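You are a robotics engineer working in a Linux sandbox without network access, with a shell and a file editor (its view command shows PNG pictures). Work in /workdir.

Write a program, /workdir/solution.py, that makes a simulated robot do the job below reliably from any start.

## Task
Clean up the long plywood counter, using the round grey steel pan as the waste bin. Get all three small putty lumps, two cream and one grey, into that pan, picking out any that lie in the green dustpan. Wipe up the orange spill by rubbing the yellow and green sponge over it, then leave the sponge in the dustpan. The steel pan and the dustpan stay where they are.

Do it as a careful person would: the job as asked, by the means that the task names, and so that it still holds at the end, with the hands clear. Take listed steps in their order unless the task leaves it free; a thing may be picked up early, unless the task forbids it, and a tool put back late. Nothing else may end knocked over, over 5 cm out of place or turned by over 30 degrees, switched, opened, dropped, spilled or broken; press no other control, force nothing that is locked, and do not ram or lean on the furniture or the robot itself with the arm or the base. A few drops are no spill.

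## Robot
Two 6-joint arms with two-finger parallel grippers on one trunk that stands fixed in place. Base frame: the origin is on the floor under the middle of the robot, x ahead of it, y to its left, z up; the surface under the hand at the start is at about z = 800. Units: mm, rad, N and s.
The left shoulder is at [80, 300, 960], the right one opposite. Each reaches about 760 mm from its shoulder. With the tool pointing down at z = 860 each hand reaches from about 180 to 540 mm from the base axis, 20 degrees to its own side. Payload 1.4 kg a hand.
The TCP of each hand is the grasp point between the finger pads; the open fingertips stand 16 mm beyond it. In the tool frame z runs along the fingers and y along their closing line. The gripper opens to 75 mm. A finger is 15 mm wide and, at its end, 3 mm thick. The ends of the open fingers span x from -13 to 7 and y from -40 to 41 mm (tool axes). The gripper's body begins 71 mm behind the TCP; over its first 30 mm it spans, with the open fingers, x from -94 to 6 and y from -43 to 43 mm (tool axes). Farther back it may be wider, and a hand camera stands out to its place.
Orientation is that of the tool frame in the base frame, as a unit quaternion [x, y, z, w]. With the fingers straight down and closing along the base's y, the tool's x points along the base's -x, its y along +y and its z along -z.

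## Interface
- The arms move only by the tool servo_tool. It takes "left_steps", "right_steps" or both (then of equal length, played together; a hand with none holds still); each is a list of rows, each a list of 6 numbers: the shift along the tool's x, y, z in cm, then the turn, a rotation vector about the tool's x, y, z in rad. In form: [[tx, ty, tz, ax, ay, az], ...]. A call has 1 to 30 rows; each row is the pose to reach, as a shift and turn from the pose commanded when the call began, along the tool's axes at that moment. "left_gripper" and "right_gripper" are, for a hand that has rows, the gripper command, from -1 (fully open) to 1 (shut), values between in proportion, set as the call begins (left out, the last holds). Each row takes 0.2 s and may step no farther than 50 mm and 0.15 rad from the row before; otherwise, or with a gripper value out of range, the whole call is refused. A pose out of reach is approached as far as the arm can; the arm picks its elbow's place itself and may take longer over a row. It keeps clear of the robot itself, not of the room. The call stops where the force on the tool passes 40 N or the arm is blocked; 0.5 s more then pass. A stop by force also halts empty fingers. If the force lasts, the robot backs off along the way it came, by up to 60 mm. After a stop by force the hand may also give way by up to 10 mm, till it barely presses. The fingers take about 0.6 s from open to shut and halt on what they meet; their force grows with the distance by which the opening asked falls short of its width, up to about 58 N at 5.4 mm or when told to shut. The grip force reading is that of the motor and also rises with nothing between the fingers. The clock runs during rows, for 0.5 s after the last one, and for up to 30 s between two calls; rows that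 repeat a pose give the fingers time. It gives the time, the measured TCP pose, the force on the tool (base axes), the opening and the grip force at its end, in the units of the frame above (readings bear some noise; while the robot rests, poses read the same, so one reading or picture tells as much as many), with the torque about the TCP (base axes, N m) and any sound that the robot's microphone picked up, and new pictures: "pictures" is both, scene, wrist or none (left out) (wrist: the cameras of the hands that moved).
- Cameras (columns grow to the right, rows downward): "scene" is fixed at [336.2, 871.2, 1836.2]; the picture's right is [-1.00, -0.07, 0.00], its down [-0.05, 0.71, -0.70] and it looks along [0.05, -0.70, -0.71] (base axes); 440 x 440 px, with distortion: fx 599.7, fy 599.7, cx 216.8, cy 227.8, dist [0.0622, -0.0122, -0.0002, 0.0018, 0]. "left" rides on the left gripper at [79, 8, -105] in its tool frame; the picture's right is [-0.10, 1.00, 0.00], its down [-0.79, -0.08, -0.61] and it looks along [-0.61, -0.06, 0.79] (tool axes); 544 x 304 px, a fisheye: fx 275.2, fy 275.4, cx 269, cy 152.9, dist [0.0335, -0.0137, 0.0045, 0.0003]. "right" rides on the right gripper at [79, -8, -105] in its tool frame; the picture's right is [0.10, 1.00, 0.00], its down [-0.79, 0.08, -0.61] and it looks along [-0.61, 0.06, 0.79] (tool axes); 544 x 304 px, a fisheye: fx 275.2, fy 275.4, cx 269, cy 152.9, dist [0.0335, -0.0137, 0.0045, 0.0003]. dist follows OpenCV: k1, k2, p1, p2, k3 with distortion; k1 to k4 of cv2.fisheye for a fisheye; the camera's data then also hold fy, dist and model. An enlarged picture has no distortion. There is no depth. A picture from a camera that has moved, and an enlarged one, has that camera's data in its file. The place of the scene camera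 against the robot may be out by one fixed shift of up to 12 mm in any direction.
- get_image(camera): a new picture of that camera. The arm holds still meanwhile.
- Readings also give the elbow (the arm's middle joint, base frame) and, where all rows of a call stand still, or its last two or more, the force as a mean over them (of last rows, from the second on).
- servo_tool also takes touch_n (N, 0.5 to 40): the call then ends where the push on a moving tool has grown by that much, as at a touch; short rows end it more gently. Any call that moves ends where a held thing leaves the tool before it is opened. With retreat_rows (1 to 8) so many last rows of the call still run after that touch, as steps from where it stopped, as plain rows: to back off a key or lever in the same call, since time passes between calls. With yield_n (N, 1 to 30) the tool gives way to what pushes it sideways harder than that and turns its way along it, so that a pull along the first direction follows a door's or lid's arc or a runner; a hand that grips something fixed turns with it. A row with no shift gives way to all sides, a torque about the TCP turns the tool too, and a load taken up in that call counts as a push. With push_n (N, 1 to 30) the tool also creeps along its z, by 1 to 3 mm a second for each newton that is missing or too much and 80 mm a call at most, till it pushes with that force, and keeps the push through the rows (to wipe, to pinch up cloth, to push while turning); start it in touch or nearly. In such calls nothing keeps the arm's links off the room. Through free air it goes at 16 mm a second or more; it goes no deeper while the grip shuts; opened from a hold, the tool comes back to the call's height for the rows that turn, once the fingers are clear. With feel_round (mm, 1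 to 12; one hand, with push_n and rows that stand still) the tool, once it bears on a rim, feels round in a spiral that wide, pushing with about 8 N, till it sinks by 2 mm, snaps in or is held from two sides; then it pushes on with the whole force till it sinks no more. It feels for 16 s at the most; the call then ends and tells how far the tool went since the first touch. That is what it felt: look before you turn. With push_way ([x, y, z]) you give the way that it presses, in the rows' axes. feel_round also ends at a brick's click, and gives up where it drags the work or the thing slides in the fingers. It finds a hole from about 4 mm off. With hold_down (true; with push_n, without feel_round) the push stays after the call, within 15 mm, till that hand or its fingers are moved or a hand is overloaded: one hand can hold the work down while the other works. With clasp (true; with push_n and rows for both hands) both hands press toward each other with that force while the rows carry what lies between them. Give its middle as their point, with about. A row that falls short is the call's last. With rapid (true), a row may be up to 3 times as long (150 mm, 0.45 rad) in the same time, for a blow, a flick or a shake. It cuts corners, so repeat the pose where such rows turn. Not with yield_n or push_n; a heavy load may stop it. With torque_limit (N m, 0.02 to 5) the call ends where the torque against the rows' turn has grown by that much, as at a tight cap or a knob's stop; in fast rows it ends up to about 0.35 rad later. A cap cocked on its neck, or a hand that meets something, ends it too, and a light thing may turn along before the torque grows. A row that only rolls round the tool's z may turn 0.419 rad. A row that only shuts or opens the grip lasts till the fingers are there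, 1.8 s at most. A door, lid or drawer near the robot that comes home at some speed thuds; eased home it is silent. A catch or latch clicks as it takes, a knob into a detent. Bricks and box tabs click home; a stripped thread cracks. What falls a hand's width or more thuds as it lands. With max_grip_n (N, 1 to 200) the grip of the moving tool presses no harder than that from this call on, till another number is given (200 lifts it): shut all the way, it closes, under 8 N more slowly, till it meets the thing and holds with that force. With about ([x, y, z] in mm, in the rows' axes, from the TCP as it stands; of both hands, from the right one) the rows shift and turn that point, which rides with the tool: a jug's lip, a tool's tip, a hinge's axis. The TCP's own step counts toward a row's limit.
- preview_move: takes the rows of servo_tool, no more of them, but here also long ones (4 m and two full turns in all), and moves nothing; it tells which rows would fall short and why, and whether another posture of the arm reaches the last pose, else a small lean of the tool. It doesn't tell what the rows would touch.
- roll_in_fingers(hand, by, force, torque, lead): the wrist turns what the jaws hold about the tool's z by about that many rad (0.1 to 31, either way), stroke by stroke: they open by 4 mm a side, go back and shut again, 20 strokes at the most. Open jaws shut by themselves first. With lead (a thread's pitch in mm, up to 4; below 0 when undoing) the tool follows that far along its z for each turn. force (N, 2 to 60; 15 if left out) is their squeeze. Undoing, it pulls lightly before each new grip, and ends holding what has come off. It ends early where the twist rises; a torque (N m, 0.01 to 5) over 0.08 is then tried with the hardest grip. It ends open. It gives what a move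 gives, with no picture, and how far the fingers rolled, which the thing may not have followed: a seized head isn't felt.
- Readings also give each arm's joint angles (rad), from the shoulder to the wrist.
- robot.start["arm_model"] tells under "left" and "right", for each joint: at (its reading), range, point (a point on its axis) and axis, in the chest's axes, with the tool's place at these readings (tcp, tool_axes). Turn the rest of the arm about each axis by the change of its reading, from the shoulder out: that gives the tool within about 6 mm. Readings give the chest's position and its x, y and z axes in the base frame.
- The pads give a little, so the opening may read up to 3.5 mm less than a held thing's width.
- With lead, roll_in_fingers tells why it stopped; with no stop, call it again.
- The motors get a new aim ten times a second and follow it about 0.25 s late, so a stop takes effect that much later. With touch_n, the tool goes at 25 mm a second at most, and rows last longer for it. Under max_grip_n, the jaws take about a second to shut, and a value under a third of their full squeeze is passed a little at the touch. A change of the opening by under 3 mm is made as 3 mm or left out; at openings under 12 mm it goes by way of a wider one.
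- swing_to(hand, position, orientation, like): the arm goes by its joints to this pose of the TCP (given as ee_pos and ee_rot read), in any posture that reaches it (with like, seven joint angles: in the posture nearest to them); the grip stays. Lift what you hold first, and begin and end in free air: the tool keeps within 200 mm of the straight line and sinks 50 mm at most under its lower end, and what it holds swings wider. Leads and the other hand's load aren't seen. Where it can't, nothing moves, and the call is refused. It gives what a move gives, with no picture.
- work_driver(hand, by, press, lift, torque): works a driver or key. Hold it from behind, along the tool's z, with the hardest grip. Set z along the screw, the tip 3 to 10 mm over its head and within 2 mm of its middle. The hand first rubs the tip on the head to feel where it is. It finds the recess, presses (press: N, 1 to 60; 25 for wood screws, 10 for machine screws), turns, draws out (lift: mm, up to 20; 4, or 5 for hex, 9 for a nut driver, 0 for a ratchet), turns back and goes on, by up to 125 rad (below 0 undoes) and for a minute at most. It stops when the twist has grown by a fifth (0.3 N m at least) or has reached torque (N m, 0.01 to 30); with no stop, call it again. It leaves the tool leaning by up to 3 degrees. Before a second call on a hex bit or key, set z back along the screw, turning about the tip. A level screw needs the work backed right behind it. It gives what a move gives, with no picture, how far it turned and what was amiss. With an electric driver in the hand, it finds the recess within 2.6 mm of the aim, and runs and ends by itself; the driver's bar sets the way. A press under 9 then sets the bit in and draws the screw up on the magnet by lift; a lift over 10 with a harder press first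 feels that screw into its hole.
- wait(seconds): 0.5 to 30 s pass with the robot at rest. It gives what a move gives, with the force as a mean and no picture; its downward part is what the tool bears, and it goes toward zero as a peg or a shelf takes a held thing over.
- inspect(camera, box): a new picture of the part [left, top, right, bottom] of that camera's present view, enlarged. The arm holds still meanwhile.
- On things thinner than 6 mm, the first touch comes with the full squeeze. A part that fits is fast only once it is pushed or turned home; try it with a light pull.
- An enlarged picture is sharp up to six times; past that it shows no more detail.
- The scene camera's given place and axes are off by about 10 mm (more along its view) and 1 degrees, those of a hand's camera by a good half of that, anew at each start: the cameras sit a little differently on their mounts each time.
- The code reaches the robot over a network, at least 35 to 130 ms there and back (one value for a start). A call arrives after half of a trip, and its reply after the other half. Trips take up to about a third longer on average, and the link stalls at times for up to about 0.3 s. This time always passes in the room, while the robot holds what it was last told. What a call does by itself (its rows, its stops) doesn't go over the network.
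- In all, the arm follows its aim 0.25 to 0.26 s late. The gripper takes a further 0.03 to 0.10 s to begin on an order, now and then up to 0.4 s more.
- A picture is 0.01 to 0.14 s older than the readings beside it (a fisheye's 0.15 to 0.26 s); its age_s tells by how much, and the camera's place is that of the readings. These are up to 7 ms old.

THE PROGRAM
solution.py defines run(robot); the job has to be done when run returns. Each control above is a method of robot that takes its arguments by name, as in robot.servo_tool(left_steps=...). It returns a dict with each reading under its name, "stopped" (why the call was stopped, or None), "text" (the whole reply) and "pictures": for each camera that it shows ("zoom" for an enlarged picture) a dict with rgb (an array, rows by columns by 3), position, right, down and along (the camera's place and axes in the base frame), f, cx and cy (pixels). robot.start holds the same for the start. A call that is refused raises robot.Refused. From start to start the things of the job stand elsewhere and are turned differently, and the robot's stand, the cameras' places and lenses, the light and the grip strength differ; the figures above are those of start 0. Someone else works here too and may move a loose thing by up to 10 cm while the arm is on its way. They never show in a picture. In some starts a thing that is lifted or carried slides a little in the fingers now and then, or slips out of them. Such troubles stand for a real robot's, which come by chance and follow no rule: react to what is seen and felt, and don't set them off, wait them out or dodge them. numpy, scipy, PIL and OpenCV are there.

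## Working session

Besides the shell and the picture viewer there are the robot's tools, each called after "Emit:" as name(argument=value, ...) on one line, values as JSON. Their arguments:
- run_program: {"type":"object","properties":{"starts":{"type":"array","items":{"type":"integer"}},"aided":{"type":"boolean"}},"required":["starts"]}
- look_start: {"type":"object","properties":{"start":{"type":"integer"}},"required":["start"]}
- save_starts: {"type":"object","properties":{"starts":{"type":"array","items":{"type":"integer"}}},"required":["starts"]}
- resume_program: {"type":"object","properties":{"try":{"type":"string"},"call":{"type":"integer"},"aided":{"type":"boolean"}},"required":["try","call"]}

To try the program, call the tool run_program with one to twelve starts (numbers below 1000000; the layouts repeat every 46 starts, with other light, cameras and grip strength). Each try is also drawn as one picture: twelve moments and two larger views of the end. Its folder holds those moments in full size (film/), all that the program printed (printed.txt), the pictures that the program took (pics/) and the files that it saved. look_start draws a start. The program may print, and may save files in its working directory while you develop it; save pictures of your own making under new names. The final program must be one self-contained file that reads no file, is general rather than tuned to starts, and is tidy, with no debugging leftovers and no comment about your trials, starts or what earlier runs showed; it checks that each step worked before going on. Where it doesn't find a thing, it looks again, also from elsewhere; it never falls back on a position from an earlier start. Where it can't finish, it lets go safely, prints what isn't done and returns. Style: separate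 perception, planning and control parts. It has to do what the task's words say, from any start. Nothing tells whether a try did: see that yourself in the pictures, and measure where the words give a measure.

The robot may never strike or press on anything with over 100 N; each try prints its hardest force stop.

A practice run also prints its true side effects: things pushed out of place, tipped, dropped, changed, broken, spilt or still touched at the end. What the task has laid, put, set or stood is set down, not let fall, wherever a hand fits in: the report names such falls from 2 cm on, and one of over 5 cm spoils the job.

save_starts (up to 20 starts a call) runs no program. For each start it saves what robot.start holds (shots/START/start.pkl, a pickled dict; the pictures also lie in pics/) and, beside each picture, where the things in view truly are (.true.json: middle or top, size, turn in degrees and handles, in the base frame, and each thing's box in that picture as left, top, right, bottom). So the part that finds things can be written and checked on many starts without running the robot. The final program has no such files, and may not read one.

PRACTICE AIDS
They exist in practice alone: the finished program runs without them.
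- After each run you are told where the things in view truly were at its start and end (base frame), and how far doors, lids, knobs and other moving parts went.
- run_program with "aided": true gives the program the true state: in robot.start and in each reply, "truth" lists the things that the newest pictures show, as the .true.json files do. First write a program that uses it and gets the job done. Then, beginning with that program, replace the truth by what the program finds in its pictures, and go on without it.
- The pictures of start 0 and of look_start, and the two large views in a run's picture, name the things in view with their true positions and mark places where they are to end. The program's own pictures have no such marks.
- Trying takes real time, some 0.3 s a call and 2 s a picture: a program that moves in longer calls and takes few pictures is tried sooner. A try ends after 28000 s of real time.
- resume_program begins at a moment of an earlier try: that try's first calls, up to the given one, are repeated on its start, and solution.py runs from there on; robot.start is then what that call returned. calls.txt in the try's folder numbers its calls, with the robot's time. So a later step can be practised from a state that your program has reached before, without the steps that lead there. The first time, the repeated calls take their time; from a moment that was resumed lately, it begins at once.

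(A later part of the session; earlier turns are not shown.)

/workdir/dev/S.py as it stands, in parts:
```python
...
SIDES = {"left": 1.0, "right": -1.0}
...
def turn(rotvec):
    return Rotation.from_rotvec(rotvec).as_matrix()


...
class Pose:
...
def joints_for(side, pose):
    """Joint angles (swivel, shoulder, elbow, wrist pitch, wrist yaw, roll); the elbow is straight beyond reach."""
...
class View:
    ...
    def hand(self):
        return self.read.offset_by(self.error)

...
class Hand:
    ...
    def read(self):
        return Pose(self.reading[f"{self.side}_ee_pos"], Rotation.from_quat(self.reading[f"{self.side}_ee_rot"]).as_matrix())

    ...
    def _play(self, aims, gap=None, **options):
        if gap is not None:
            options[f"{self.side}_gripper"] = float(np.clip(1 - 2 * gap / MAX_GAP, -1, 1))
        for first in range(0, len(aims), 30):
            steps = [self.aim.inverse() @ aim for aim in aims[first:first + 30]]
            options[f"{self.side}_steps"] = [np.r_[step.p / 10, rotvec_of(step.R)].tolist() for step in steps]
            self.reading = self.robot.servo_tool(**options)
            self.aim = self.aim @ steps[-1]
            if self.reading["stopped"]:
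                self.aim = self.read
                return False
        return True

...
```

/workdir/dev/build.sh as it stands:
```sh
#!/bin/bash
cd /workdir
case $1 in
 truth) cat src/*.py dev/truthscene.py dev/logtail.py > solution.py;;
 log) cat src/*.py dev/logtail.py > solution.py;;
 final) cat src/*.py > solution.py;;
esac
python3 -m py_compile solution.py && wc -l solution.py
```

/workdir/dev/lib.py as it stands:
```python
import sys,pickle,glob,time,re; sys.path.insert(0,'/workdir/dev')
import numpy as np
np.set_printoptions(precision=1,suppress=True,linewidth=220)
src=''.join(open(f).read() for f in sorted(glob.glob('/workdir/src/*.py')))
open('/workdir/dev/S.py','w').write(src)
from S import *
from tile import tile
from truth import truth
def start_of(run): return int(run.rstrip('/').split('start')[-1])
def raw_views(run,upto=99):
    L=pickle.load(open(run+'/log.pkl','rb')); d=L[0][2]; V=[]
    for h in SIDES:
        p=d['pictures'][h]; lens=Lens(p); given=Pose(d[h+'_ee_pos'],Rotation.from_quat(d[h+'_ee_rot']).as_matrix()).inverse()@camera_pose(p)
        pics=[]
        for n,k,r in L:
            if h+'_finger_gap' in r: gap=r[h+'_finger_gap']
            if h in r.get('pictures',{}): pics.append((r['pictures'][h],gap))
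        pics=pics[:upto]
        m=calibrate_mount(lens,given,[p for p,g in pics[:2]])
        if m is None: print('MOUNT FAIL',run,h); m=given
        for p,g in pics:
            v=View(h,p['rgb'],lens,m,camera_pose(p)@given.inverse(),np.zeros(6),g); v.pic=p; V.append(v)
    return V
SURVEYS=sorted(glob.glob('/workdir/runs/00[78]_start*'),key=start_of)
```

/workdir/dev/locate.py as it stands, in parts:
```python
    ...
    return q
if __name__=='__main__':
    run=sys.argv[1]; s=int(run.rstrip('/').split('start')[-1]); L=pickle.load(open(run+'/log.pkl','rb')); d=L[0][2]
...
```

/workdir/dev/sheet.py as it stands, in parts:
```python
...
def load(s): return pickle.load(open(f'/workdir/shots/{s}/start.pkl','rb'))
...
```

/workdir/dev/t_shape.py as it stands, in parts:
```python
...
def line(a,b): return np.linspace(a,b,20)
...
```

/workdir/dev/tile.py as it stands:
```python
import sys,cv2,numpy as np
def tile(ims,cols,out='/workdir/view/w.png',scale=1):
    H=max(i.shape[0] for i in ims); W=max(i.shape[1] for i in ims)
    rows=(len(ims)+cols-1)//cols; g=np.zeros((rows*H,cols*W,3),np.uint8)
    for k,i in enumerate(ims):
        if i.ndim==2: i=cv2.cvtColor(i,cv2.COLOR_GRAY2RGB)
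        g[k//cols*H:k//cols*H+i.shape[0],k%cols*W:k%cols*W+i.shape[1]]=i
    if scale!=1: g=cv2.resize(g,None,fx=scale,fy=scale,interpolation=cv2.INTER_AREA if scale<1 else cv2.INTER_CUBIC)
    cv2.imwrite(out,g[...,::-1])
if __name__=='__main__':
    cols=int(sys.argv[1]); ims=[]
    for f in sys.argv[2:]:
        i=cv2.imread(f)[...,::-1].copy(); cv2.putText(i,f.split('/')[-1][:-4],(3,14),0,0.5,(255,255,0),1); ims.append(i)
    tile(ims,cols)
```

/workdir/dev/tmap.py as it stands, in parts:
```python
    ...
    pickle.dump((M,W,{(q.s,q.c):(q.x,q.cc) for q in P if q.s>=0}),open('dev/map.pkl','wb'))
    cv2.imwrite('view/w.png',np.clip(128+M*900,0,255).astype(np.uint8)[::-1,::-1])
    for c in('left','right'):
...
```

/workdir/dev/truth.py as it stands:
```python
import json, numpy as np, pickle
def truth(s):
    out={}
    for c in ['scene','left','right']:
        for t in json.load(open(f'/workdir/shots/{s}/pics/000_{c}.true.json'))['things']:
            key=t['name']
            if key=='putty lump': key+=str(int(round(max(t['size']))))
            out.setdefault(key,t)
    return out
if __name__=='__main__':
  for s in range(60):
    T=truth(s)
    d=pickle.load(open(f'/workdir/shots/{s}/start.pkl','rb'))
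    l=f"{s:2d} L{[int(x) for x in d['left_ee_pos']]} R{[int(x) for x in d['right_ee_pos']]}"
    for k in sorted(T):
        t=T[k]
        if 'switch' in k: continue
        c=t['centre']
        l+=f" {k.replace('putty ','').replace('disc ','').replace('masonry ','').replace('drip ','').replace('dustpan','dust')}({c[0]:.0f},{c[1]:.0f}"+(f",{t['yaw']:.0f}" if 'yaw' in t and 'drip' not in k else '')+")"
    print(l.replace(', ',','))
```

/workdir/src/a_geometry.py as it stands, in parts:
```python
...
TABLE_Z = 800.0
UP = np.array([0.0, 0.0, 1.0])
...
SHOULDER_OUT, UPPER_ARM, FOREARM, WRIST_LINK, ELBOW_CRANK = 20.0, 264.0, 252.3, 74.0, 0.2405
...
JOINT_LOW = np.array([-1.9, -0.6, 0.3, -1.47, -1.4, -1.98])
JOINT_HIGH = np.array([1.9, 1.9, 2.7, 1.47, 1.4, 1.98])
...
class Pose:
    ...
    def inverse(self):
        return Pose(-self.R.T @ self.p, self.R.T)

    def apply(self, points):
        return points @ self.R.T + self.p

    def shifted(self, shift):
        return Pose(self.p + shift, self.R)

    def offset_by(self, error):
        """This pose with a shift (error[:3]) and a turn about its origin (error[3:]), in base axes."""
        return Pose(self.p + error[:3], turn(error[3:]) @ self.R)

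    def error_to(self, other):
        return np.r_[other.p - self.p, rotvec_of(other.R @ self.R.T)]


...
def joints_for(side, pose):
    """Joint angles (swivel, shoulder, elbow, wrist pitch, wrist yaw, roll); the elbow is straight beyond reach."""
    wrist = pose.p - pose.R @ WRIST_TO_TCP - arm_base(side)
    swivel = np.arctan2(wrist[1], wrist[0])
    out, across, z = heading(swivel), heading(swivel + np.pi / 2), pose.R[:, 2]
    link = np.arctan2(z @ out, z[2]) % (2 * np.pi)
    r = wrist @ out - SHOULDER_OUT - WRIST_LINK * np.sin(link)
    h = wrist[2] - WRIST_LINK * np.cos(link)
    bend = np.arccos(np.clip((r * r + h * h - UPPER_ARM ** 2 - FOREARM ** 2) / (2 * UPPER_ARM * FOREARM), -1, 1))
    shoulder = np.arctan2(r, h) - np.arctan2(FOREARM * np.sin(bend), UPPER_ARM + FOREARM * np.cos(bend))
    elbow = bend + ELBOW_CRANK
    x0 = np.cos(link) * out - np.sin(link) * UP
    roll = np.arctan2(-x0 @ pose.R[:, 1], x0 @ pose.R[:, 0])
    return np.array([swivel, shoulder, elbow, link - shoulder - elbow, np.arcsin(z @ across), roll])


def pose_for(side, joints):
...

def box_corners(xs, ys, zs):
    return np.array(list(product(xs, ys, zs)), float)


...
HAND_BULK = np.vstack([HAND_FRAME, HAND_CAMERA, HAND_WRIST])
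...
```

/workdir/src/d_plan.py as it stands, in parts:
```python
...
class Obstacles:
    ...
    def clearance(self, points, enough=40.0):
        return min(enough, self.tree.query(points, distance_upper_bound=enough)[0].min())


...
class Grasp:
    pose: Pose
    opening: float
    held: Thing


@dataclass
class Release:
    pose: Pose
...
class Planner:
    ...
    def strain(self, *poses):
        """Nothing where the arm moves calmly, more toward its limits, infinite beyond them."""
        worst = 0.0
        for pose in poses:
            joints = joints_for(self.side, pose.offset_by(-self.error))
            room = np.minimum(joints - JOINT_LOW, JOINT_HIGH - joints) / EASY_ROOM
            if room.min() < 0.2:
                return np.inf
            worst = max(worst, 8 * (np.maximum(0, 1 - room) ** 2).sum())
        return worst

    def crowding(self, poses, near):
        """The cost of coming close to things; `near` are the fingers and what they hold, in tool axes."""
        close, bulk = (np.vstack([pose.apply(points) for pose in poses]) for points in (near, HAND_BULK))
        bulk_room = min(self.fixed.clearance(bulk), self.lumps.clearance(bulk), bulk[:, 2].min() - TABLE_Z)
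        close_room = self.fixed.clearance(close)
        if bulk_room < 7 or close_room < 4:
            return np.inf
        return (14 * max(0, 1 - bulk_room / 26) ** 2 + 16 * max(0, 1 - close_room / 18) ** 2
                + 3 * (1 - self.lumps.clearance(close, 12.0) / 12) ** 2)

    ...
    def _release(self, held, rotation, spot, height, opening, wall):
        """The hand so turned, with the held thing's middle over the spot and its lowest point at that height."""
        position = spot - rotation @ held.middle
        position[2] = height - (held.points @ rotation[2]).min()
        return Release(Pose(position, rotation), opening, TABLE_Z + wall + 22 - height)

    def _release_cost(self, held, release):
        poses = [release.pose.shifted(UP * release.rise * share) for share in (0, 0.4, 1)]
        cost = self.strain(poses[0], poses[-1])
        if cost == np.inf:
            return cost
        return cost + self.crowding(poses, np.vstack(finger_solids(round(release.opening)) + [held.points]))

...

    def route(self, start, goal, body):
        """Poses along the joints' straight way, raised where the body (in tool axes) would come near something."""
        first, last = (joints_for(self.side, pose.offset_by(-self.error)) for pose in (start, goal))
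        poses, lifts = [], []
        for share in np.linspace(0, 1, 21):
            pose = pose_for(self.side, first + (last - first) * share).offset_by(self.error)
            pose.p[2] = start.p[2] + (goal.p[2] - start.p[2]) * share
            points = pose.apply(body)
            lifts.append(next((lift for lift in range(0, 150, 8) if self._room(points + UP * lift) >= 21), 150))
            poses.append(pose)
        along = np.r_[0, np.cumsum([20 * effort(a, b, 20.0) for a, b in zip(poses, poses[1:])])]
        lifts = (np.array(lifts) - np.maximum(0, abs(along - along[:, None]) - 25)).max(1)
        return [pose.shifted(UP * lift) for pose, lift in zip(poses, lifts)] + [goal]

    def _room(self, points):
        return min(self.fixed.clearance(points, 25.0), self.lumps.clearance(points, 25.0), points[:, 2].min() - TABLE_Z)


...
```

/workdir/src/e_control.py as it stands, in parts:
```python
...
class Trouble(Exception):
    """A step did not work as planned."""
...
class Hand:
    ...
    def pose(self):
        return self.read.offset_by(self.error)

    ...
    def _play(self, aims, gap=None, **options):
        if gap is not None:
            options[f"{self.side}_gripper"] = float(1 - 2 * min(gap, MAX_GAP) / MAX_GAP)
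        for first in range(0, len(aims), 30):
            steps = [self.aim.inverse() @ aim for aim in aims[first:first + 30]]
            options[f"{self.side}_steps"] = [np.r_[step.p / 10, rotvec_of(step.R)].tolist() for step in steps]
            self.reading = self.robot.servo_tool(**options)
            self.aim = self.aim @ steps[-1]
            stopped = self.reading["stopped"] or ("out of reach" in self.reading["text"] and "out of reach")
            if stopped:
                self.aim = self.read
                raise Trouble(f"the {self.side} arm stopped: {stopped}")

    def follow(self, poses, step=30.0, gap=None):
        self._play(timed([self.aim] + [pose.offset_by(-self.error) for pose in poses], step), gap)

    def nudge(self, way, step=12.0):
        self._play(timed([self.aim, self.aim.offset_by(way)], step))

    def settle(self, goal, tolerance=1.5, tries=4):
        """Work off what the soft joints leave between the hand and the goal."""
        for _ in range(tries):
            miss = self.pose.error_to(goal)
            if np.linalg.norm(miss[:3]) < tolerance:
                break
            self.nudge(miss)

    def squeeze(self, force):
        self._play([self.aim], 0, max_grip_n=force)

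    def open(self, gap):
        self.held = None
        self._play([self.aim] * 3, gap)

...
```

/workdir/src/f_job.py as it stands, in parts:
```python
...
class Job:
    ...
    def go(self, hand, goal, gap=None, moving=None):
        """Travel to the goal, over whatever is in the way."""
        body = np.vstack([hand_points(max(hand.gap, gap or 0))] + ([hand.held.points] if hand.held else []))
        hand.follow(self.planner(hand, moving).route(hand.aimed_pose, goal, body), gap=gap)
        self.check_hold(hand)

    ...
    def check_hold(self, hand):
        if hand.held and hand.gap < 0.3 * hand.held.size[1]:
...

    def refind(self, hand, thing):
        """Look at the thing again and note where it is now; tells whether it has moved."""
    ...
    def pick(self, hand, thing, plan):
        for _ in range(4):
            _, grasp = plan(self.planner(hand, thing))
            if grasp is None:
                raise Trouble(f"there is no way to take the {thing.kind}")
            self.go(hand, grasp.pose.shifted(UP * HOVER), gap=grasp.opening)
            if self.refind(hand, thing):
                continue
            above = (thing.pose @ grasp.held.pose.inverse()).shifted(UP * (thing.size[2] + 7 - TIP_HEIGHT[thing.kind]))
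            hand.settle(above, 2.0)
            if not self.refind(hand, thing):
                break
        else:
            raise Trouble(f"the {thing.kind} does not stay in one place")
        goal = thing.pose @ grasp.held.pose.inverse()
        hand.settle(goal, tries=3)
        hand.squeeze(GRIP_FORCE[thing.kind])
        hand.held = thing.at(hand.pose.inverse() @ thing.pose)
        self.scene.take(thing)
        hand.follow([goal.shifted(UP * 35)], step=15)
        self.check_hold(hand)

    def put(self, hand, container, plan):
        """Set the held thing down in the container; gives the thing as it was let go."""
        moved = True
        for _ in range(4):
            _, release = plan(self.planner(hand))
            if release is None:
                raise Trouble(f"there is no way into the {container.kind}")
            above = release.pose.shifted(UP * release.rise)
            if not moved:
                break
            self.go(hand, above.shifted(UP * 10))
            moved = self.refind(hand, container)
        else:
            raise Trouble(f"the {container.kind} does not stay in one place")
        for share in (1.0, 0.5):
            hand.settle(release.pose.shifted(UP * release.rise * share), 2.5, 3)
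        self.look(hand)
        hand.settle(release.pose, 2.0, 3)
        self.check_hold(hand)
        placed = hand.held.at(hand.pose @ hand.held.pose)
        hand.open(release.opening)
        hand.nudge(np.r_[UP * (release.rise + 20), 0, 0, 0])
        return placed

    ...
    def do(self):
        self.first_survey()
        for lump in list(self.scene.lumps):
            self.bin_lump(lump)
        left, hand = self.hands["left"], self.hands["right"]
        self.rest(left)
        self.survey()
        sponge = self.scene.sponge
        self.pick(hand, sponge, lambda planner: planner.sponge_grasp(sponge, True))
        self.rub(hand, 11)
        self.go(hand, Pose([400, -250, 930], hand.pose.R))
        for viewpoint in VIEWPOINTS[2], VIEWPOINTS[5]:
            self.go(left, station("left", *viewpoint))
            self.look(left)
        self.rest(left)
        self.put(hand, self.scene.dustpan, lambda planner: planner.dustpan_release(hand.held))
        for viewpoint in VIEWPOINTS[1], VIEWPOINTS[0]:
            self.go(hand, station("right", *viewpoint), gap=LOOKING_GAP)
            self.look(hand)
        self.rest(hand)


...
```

```bash
cd /workdir; cat > dev/t_lag.py <<'E'
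from lib import *
import matplotlib; matplotlib.use('Agg'); import matplotlib.pyplot as plt
def rp(r,h): return Pose(r[h+'_ee_pos'],Rotation.from_quat(r[h+'_ee_rot']).as_matrix())
def lags(run):
    L=pickle.load(open(run+'/log.pkl','rb')); aim={h:rp(L[0][2],h) for h in SIDES}; last={h:joints_for(h,aim[h]) for h in SIDES}; out={h:[] for h in SIDES}
    for i,(n,k,r) in enumerate(L):
        if n!='servo_tool': continue
        for h in SIDES:
            if h+'_steps' in k:
                row=np.array(k[h+'_steps'][-1]); aim[h]=aim[h]@Pose(row[:3]*10,turn(row[3:])); q=joints_for(h,rp(r,h))
                if r['stopped'] or 'out of reach' in r['text']: aim[h]=rp(r,h); continue
                out[h].append(np.r_[q-last[h],joints_for(h,aim[h])-q,q,i]); last[h]=q
    return {h:np.array(o) for h,o in out.items()}
if __name__=='__main__':
    runs=sys.argv[1:]; fig,ax=plt.subplots(2*len(runs),6,figsize=(18,3*2*len(runs)))
    for a,(run,h) in zip(ax,product(runs,SIDES)):
        D=lags(run)[h]
        for j in range(6):
            a[j].scatter(np.sign(D[:,j])*np.sqrt(abs(D[:,j])),D[:,6+j]*1000,c=D[:,14],s=12,vmin=.6,vmax=1.8); a[j].set_ylim(-50,50); a[j].grid(); a[j].set_title(f'{run[-8:]} {h} J{j+1}')
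    plt.tight_layout(); plt.savefig('view/w.png',dpi=80)
E
python3 dev/t_lag.py runs/010_start0 runs/010_start43 || echo nompl; python3 - <<'E'
import pickle
L=pickle.load(open('/workdir/runs/010_start0/log.pkl','rb'))
last={}
for i,(n,k,r) in enumerate(L):
    for t in r.get('truth',[]):
        if t['name'] in('putty lump','drip pan'):
            key=(t['name'],round(max(t['size'])/10))
            if last.get(key)!=t['centre']: print(i,key,t['centre'],t['yaw'],t['tilt'],t['foot_top_z']); last[key]=t['centre']
E
```

```text
nompl
0 ('putty lump', 7) [550.0, -270.0, 818.0] -90.0 0 [804.0, 832.0]
0 ('drip pan', 14) [617.0, 20.0, 825.0] 158.0 0 [800.0, 851.0]
0 ('putty lump', 5) [484.0, 295.0, 810.0] 60.0 0 [800.0, 820.0]
0 ('putty lump', 4) [394.0, 182.0, 807.0] -145.0 0 [800.0, 814.0]
58 ('putty lump', 7) [549.0, -270.0, 818.0] -91.0 1 [804.0, 832.0]
59 ('putty lump', 7) [546.0, -270.0, 844.0] -91.0 1 [830.0, 859.0]
60 ('putty lump', 7) [602.0, -49.0, 898.0] 8.0 39 [864.0, 932.0]
61 ('putty lump', 7) [610.0, 3.0, 910.0] 34.0 48 [873.0, 947.0]
62 ('putty lump', 7) [609.0, 4.0, 909.0] 35.0 48 [872.0, 946.0]
64 ('putty lump', 7) [612.0, 12.0, 901.0] 37.0 49 [863.0, 938.0]
65 ('putty lump', 7) [612.0, 15.0, 870.0] 37.0 50 [833.0, 908.0]
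66 ('putty lump', 7) [613.0, 15.0, 869.0] 38.0 50 [832.0, 907.0]
68 ('putty lump', 7) [611.0, 16.0, 847.0] 37.0 49 [810.0, 884.0]
69 ('putty lump', 7) [612.0, 14.0, 843.0] 37.0 50 [805.0, 880.0]
70 ('putty lump', 7) [640.0, 27.0, 818.0] 44.0 0 [804.0, 832.0]
84 ('putty lump', 5) [482.0, 296.0, 810.0] 60.0 0 [800.0, 820.0]
85 ('putty lump', 5) [480.0, 296.0, 834.0] 61.0 1 [823.0, 844.0]
86 ('putty lump', 5) [622.0, 23.0, 894.0] -27.0 25 [874.0, 914.0]
89 ('putty lump', 5) [623.0, 21.0, 890.0] -27.0 26 [870.0, 910.0]
90 ('putty lump', 5) [621.0, 20.0, 884.0] -27.0 26 [864.0, 904.0]
91 ('putty lump', 5) [621.0, 21.0, 855.0] -27.0 25 [835.0, 875.0]
92 ('putty lump', 5) [620.0, 21.0, 851.0] -27.0 25 [831.0, 871.0]
93 ('putty lump', 5) [620.0, 21.0, 850.0] -27.0 25 [831.0, 870.0]
94 ('putty lump', 7) [645.0, 25.0, 818.0] 48.0 0 [804.0, 832.0]
94 ('putty lump', 5) [629.0, 16.0, 839.0] -26.0 27 [818.0, 859.0]
95 ('putty lump', 7) [646.0, 24.0, 818.0] 48.0 0 [804.0, 832.0]
95 ('drip pan', 14) [618.0, 20.0, 825.0] 158.0 0 [800.0, 851.0]
95 ('putty lump', 5) [631.0, 15.0, 839.0] -26.0 28 [818.0, 859.0]
96 ('putty lump', 7) [648.0, 23.0, 818.0] 48.0 0 [804.0, 832.0]
96 ('drip pan', 14) [619.0, 19.0, 825.0] 158.0 0 [800.0, 851.0]
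96 ('putty lump', 5) [632.0, 15.0, 839.0] -26.0 28 [818.0, 859.0]
97 ('putty lump', 7) [650.0, 24.0, 818.0] 48.0 0 [804.0, 832.0]
97 ('drip pan', 14) [621.0, 20.0, 825.0] 158.0 0 [800.0, 851.0]
97 ('putty lump', 5) [594.0, 10.0, 816.0] -61.0 109 [797.0, 835.0]
98 ('putty lump', 5) [585.0, 20.0, 816.0] -72.0 109 [797.0, 835.0]
112 ('putty lump', 4) [391.0, 186.0, 807.0] -145.0 0 [800.0, 814.0]
113 ('putty lump', 4) [392.0, 184.0, 842.0] -145.0 0 [835.0, 850.0]
114 ('putty lump', 4) [563.0, 108.0, 893.0] -169.0 16 [881.0, 905.0]Traceback (most recent call last):
  File "/workdir/dev/t_lag.py", line 2, in <module>
    import matplotlib; matplotlib.use('Agg'); import matplotlib.pyplot as plt
    ^^^^^^^^^^^^^^^^^
ModuleNotFoundError: No module named 'matplotlib'
```

View /workdir/view/w.png

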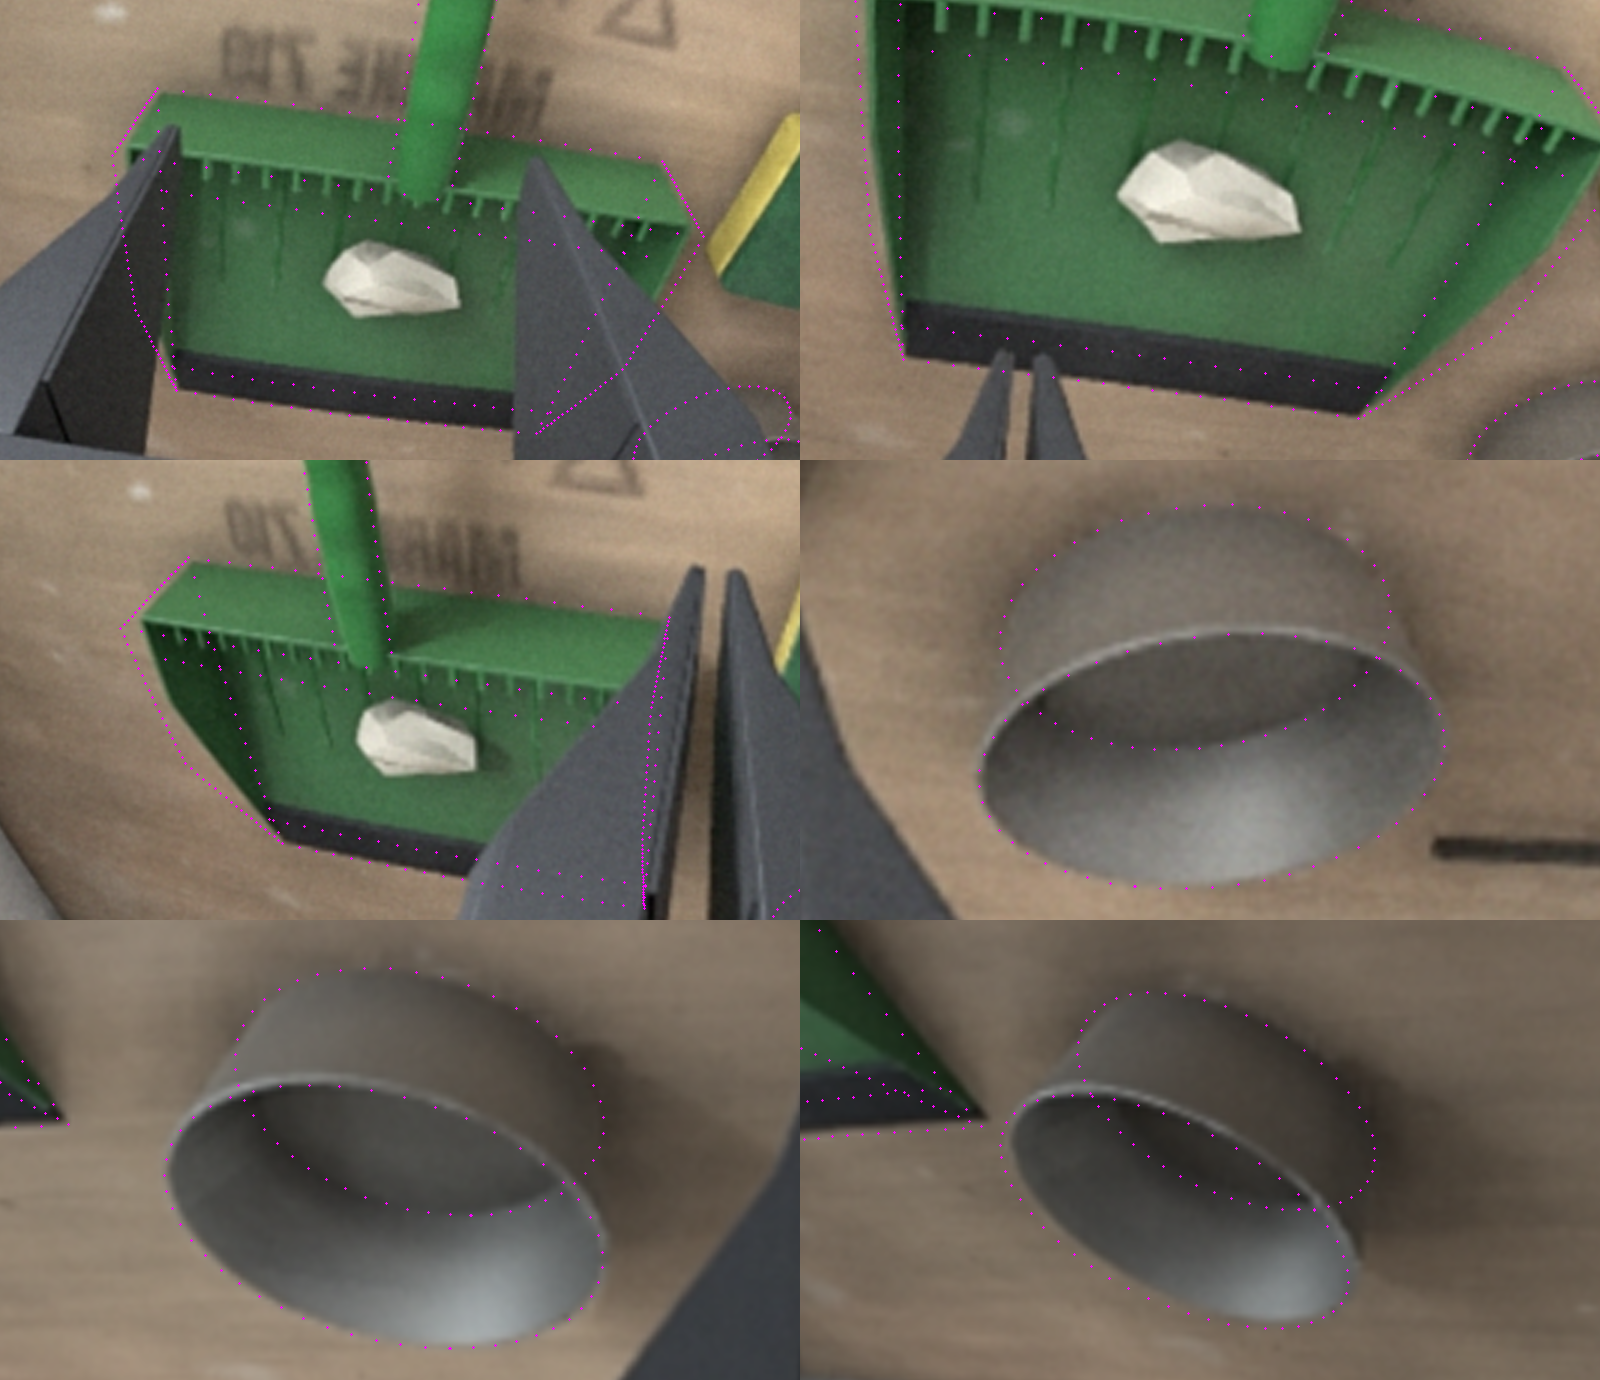

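```bash
cd /workdir; python3 - <<'E'
s=open('dev/t_lag.py').read()
s=s.replace("import matplotlib; matplotlib.use('Agg'); import matplotlib.pyplot as plt\n","")
s=s[:s.index("if __name__")]+'''def scatter(x,y,c,title,xl=1,yl=50,W=270,H=220):
    im=np.full((H,W,3),255,np.uint8)
    for g in range(-yl,yl+1,10): cv2.line(im,(0,int(H/2-g/yl*H/2)),(W,int(H/2-g/yl*H/2)),(0,0,0) if g==0 else (220,220,220))
    cv2.line(im,(W//2,0),(W//2,H),(0,0,0)); cv2.line(im,(0,0),(0,H),(0,0,255))
    for a,b,k in zip(x,y,c): cv2.circle(im,(int(W/2+np.clip(a/xl,-1,1)*W/2),int(H/2-np.clip(b/yl,-1,1)*H/2)),2,(int(255*(1-k)),0,int(255*k)),-1)
    cv2.putText(im,title,(3,12),0,0.45,(0,0,0)); return im
if __name__=='__main__':
    ims=[]
    for run,h in product(sys.argv[1:],SIDES):
        D=lags(run)[h]
        for j in range(6): ims.append(scatter(np.sign(D[:,j])*np.sqrt(abs(D[:,j])),D[:,6+j]*1000,np.clip(D[:,14]-.6,0,1),f'{run[-8:]} {h} J{j+1}'))
    tile(ims,6)
'''
open('dev/t_lag.py','w').write(s)
E
python3 dev/t_lag.py runs/010_start0 runs/010_start43
```

```text
(no output)
```

View /workdir/view/w.png

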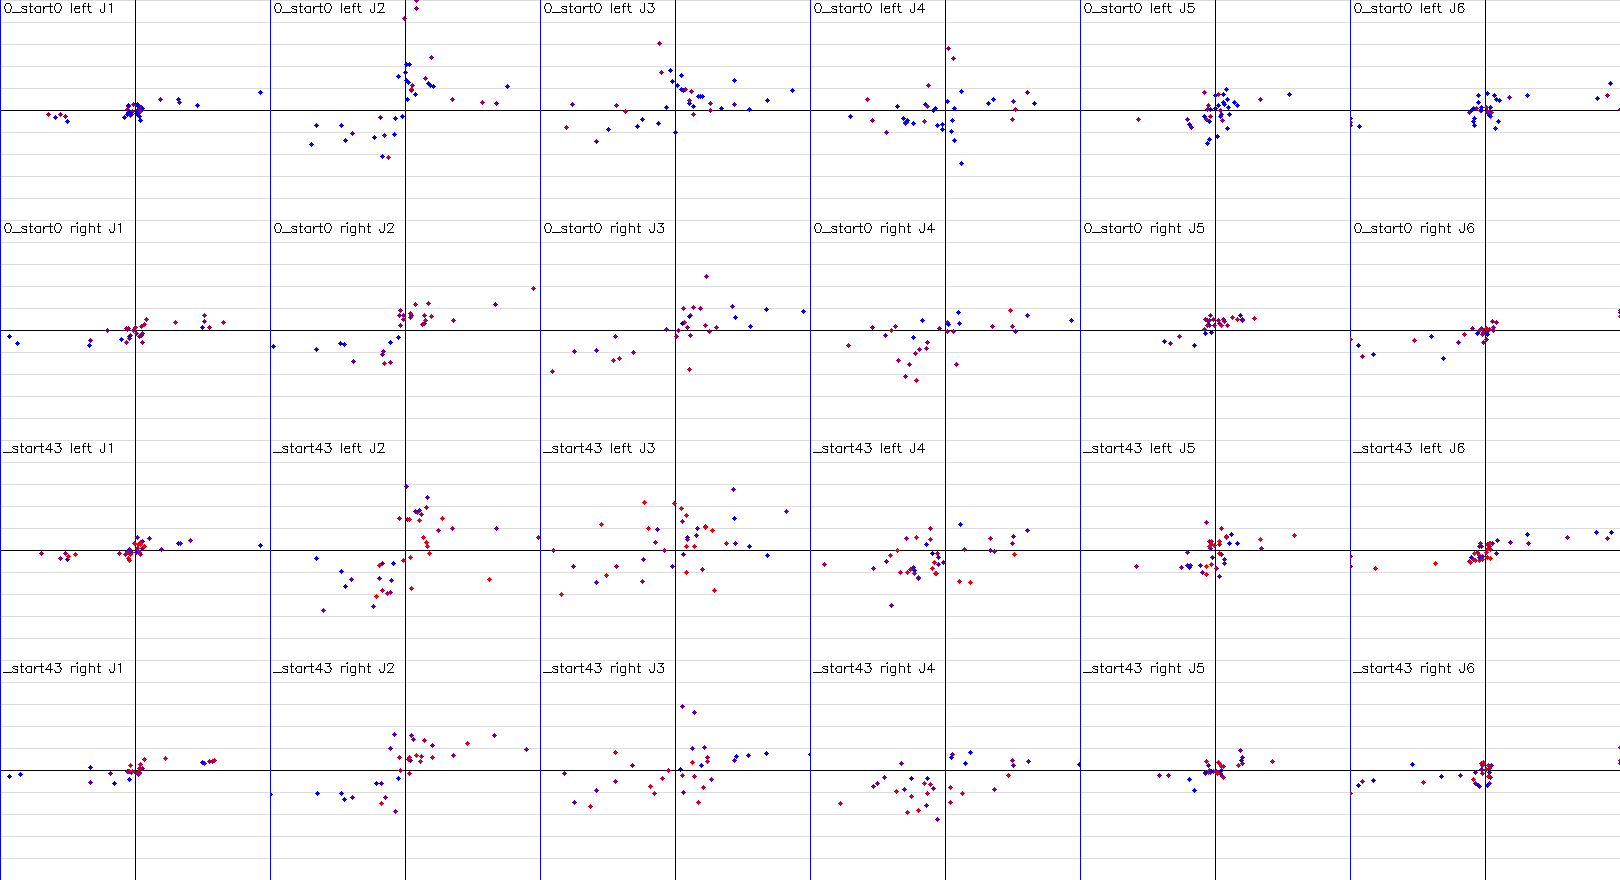

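```bash
cd /workdir; python3 - <<'E'
s=open('src/a_geometry.py').read()
s=s.replace('''    bend = np.arccos(np.clip((r * r + h * h - UPPER_ARM ** 2 - FOREARM ** 2) / (2 * UPPER_ARM * FOREARM), -1, 1))''',
'''    bend = np.arccos(np.clip((r * r + h * h - UPPER_ARM ** 2 - FOREARM ** 2) / (2 * UPPER_ARM * FOREARM), -1, 0.99))''')
s=s.replace("the elbow is straight beyond reach.","beyond reach the arm points at the pose.")
s=s.replace('''def box_corners(''','''def within_reach(side, pose):
    return pose_for(side, np.clip(joints_for(side, pose), JOINT_LOW, JOINT_HIGH))


def box_corners(''')
open('src/a_geometry.py','w').write(s)
s=open('src/d_plan.py').read()
s=s.replace("if room.min() < 0.2:","if room.min() < 0.33:")
s=s.replace('''    opening: float
    rise: float
''','''    opening: float
    way_out: np.ndarray

    def raised(self, share):
        return self.pose.shifted(self.way_out * share)
''')
s=s.replace('''        return Release(Pose(position, rotation), opening, TABLE_Z + wall + 22 - height)
''','''        way_out = (UP - 0.55 * rotation[:, 2] * [1, 1, 0]) * (TABLE_Z + wall + 22 - height)
        return Release(Pose(position, rotation), opening, way_out)
''')
s=s.replace("poses = [release.pose.shifted(UP * release.rise * share) for share in (0, 0.4, 1)]","poses = [release.raised(share) for share in (0, 0.35, 0.7, 1)]")
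s=s.replace("+ 3 * (1 - self.lumps.clearance(close, 12.0) / 12) ** 2)","+ 6 * (1 - self.lumps.clearance(close, 12.0) / 12) ** 2)")
i=s.index('    def route(')
j=s.index('    def _room(')
s=s[:i]+'''    def lookout(self, release):
        """A pose short of the place of release from which the hand's camera shows that place past what is held."""
        above = release.raised(1.2)
        ahead = (above.R[:, 2] - above.R[:, 0]) * [1, 1, 0]
        upright = np.cross(above.R[:, 2], -UP)
        choices = [Pose(above.p - ahead * back / np.linalg.norm(ahead), turn(upright * share) @ above.R)
                   for back, share in product((110, 80, 50), (0.5, 0.25, 0))]
        return next((pose for pose in choices if self.strain(pose) < 1 and self._room(pose.apply(HAND_BULK)) > 20), above)

    def route(self, start, goal, body):
        """Poses along the joints' straight way, the arm raised where the body (in tool axes) would come near something."""
        first, last = (joints_for(self.side, pose.offset_by(-self.error)) for pose in (start, goal))
        way = np.linspace(first, last, 25)

        def raised(joints, lift):
            return pose_for(self.side, joints - [0, lift, 0, 0, 0, 0]).offset_by(self.error)

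        lifts = np.array([next((lift for lift in np.arange(0, 0.4, 0.015)
                                if self._room(raised(joints, lift).apply(body)) >= 21), 0.4) for joints in way])
        along = np.linspace(0, abs(last - first).max(), len(way))
        lifts = (lifts - np.maximum(0, abs(along - along[:, None]) - 0.06)).max(1)
        return [raised(joints, lift) for joints, lift in zip(way, lifts)] + [goal]

'''+s[j:]
open('src/d_plan.py','w').write(s)
s=open('src/e_control.py').read()
s=s.replace("steps = [self.aim.inverse() @ aim for aim in aims[first:first + 30]]","steps = [self.aim.inverse() @ within_reach(self.side, aim) for aim in aims[first:first + 30]]")
s=s.replace('''    def squeeze(''','''    def lower(self, goal):
        """Go down to the goal, bearing only lightly on whatever is met; tells how far above it the hand ends."""
        self.nudge(self.pose.error_to(goal), 8.0)
        for _ in range(2):
            miss = self.pose.error_to(goal)
            distance = np.linalg.norm(miss[:3])
            if distance > 1.5:
                self.nudge(miss * min(1, 3.5 / distance))
        return self.pose.p[2] - goal.p[2]

    def squeeze(''')
open('src/e_control.py','w').write(s)
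s=open('src/f_job.py').read()
s=s.replace('''        hand.settle(goal, tries=3)
''','''        if hand.lower(goal) > 0.6 * thing.size[2]:
            raise Trouble(f"the fingers did not get down beside the {thing.kind}")
''')
s=s.replace("hand.follow([goal.shifted(UP * 35)], step=15)","hand.follow([goal.shifted(UP * 40)], step=15)")
i=s.index('        moved = True'); j=s.index('        placed = ')
s=s[:i]+'''        for looks in range(4):
            planner = self.planner(hand)
            _, release = plan(planner)
            if release is None:
                raise Trouble(f"there is no way into the {container.kind}")
            if looks and not moved:
                break
            self.go(hand, planner.lookout(release))
            moved = self.refind(hand, container)
        else:
            raise Trouble(f"the {container.kind} does not stay in one place")
        self.go(hand, release.raised(1.15))
        for share in (0.9, 0.5):
            hand.settle(release.raised(share), 2.5, 3)
        hand.lower(release.pose)
        self.check_hold(hand)
'''+s[j:]
s=s.replace("hand.nudge(np.r_[UP * (release.rise + 20), 0, 0, 0])","hand.follow([release.raised(0.3).shifted(UP * 8), release.raised(1.3)], step=15)")
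s=s.replace("for lump in list(self.scene.lumps):","for lump in sorted(self.scene.lumps, key=lambda lump: lump.size[0]):")
open('src/f_job.py','w').write(s)
E
cat > dev/moves.py <<'E'
import pickle,sys
for run in sys.argv[1:]:
    L=pickle.load(open(run+'/log.pkl','rb')); last={}; print(run)
    for i,(n,k,r) in enumerate(L):
        for t in r.get('truth',[]):
            key=t['name']+(str(min((36,50,70),key=lambda n:abs(n-max(t['size'])))) if t['name']=='putty lump' else '')
            if key in last and max(abs(a-b) for a,b in zip(last[key],t['centre']))>1.5: print(' ',i,key,t['centre'],t.get('yaw'),t.get('tilt'),t.get('foot_top_z'))
            last[key]=t['centre']
E
dev/build.sh truth
```

```text
1082 solution.py
```

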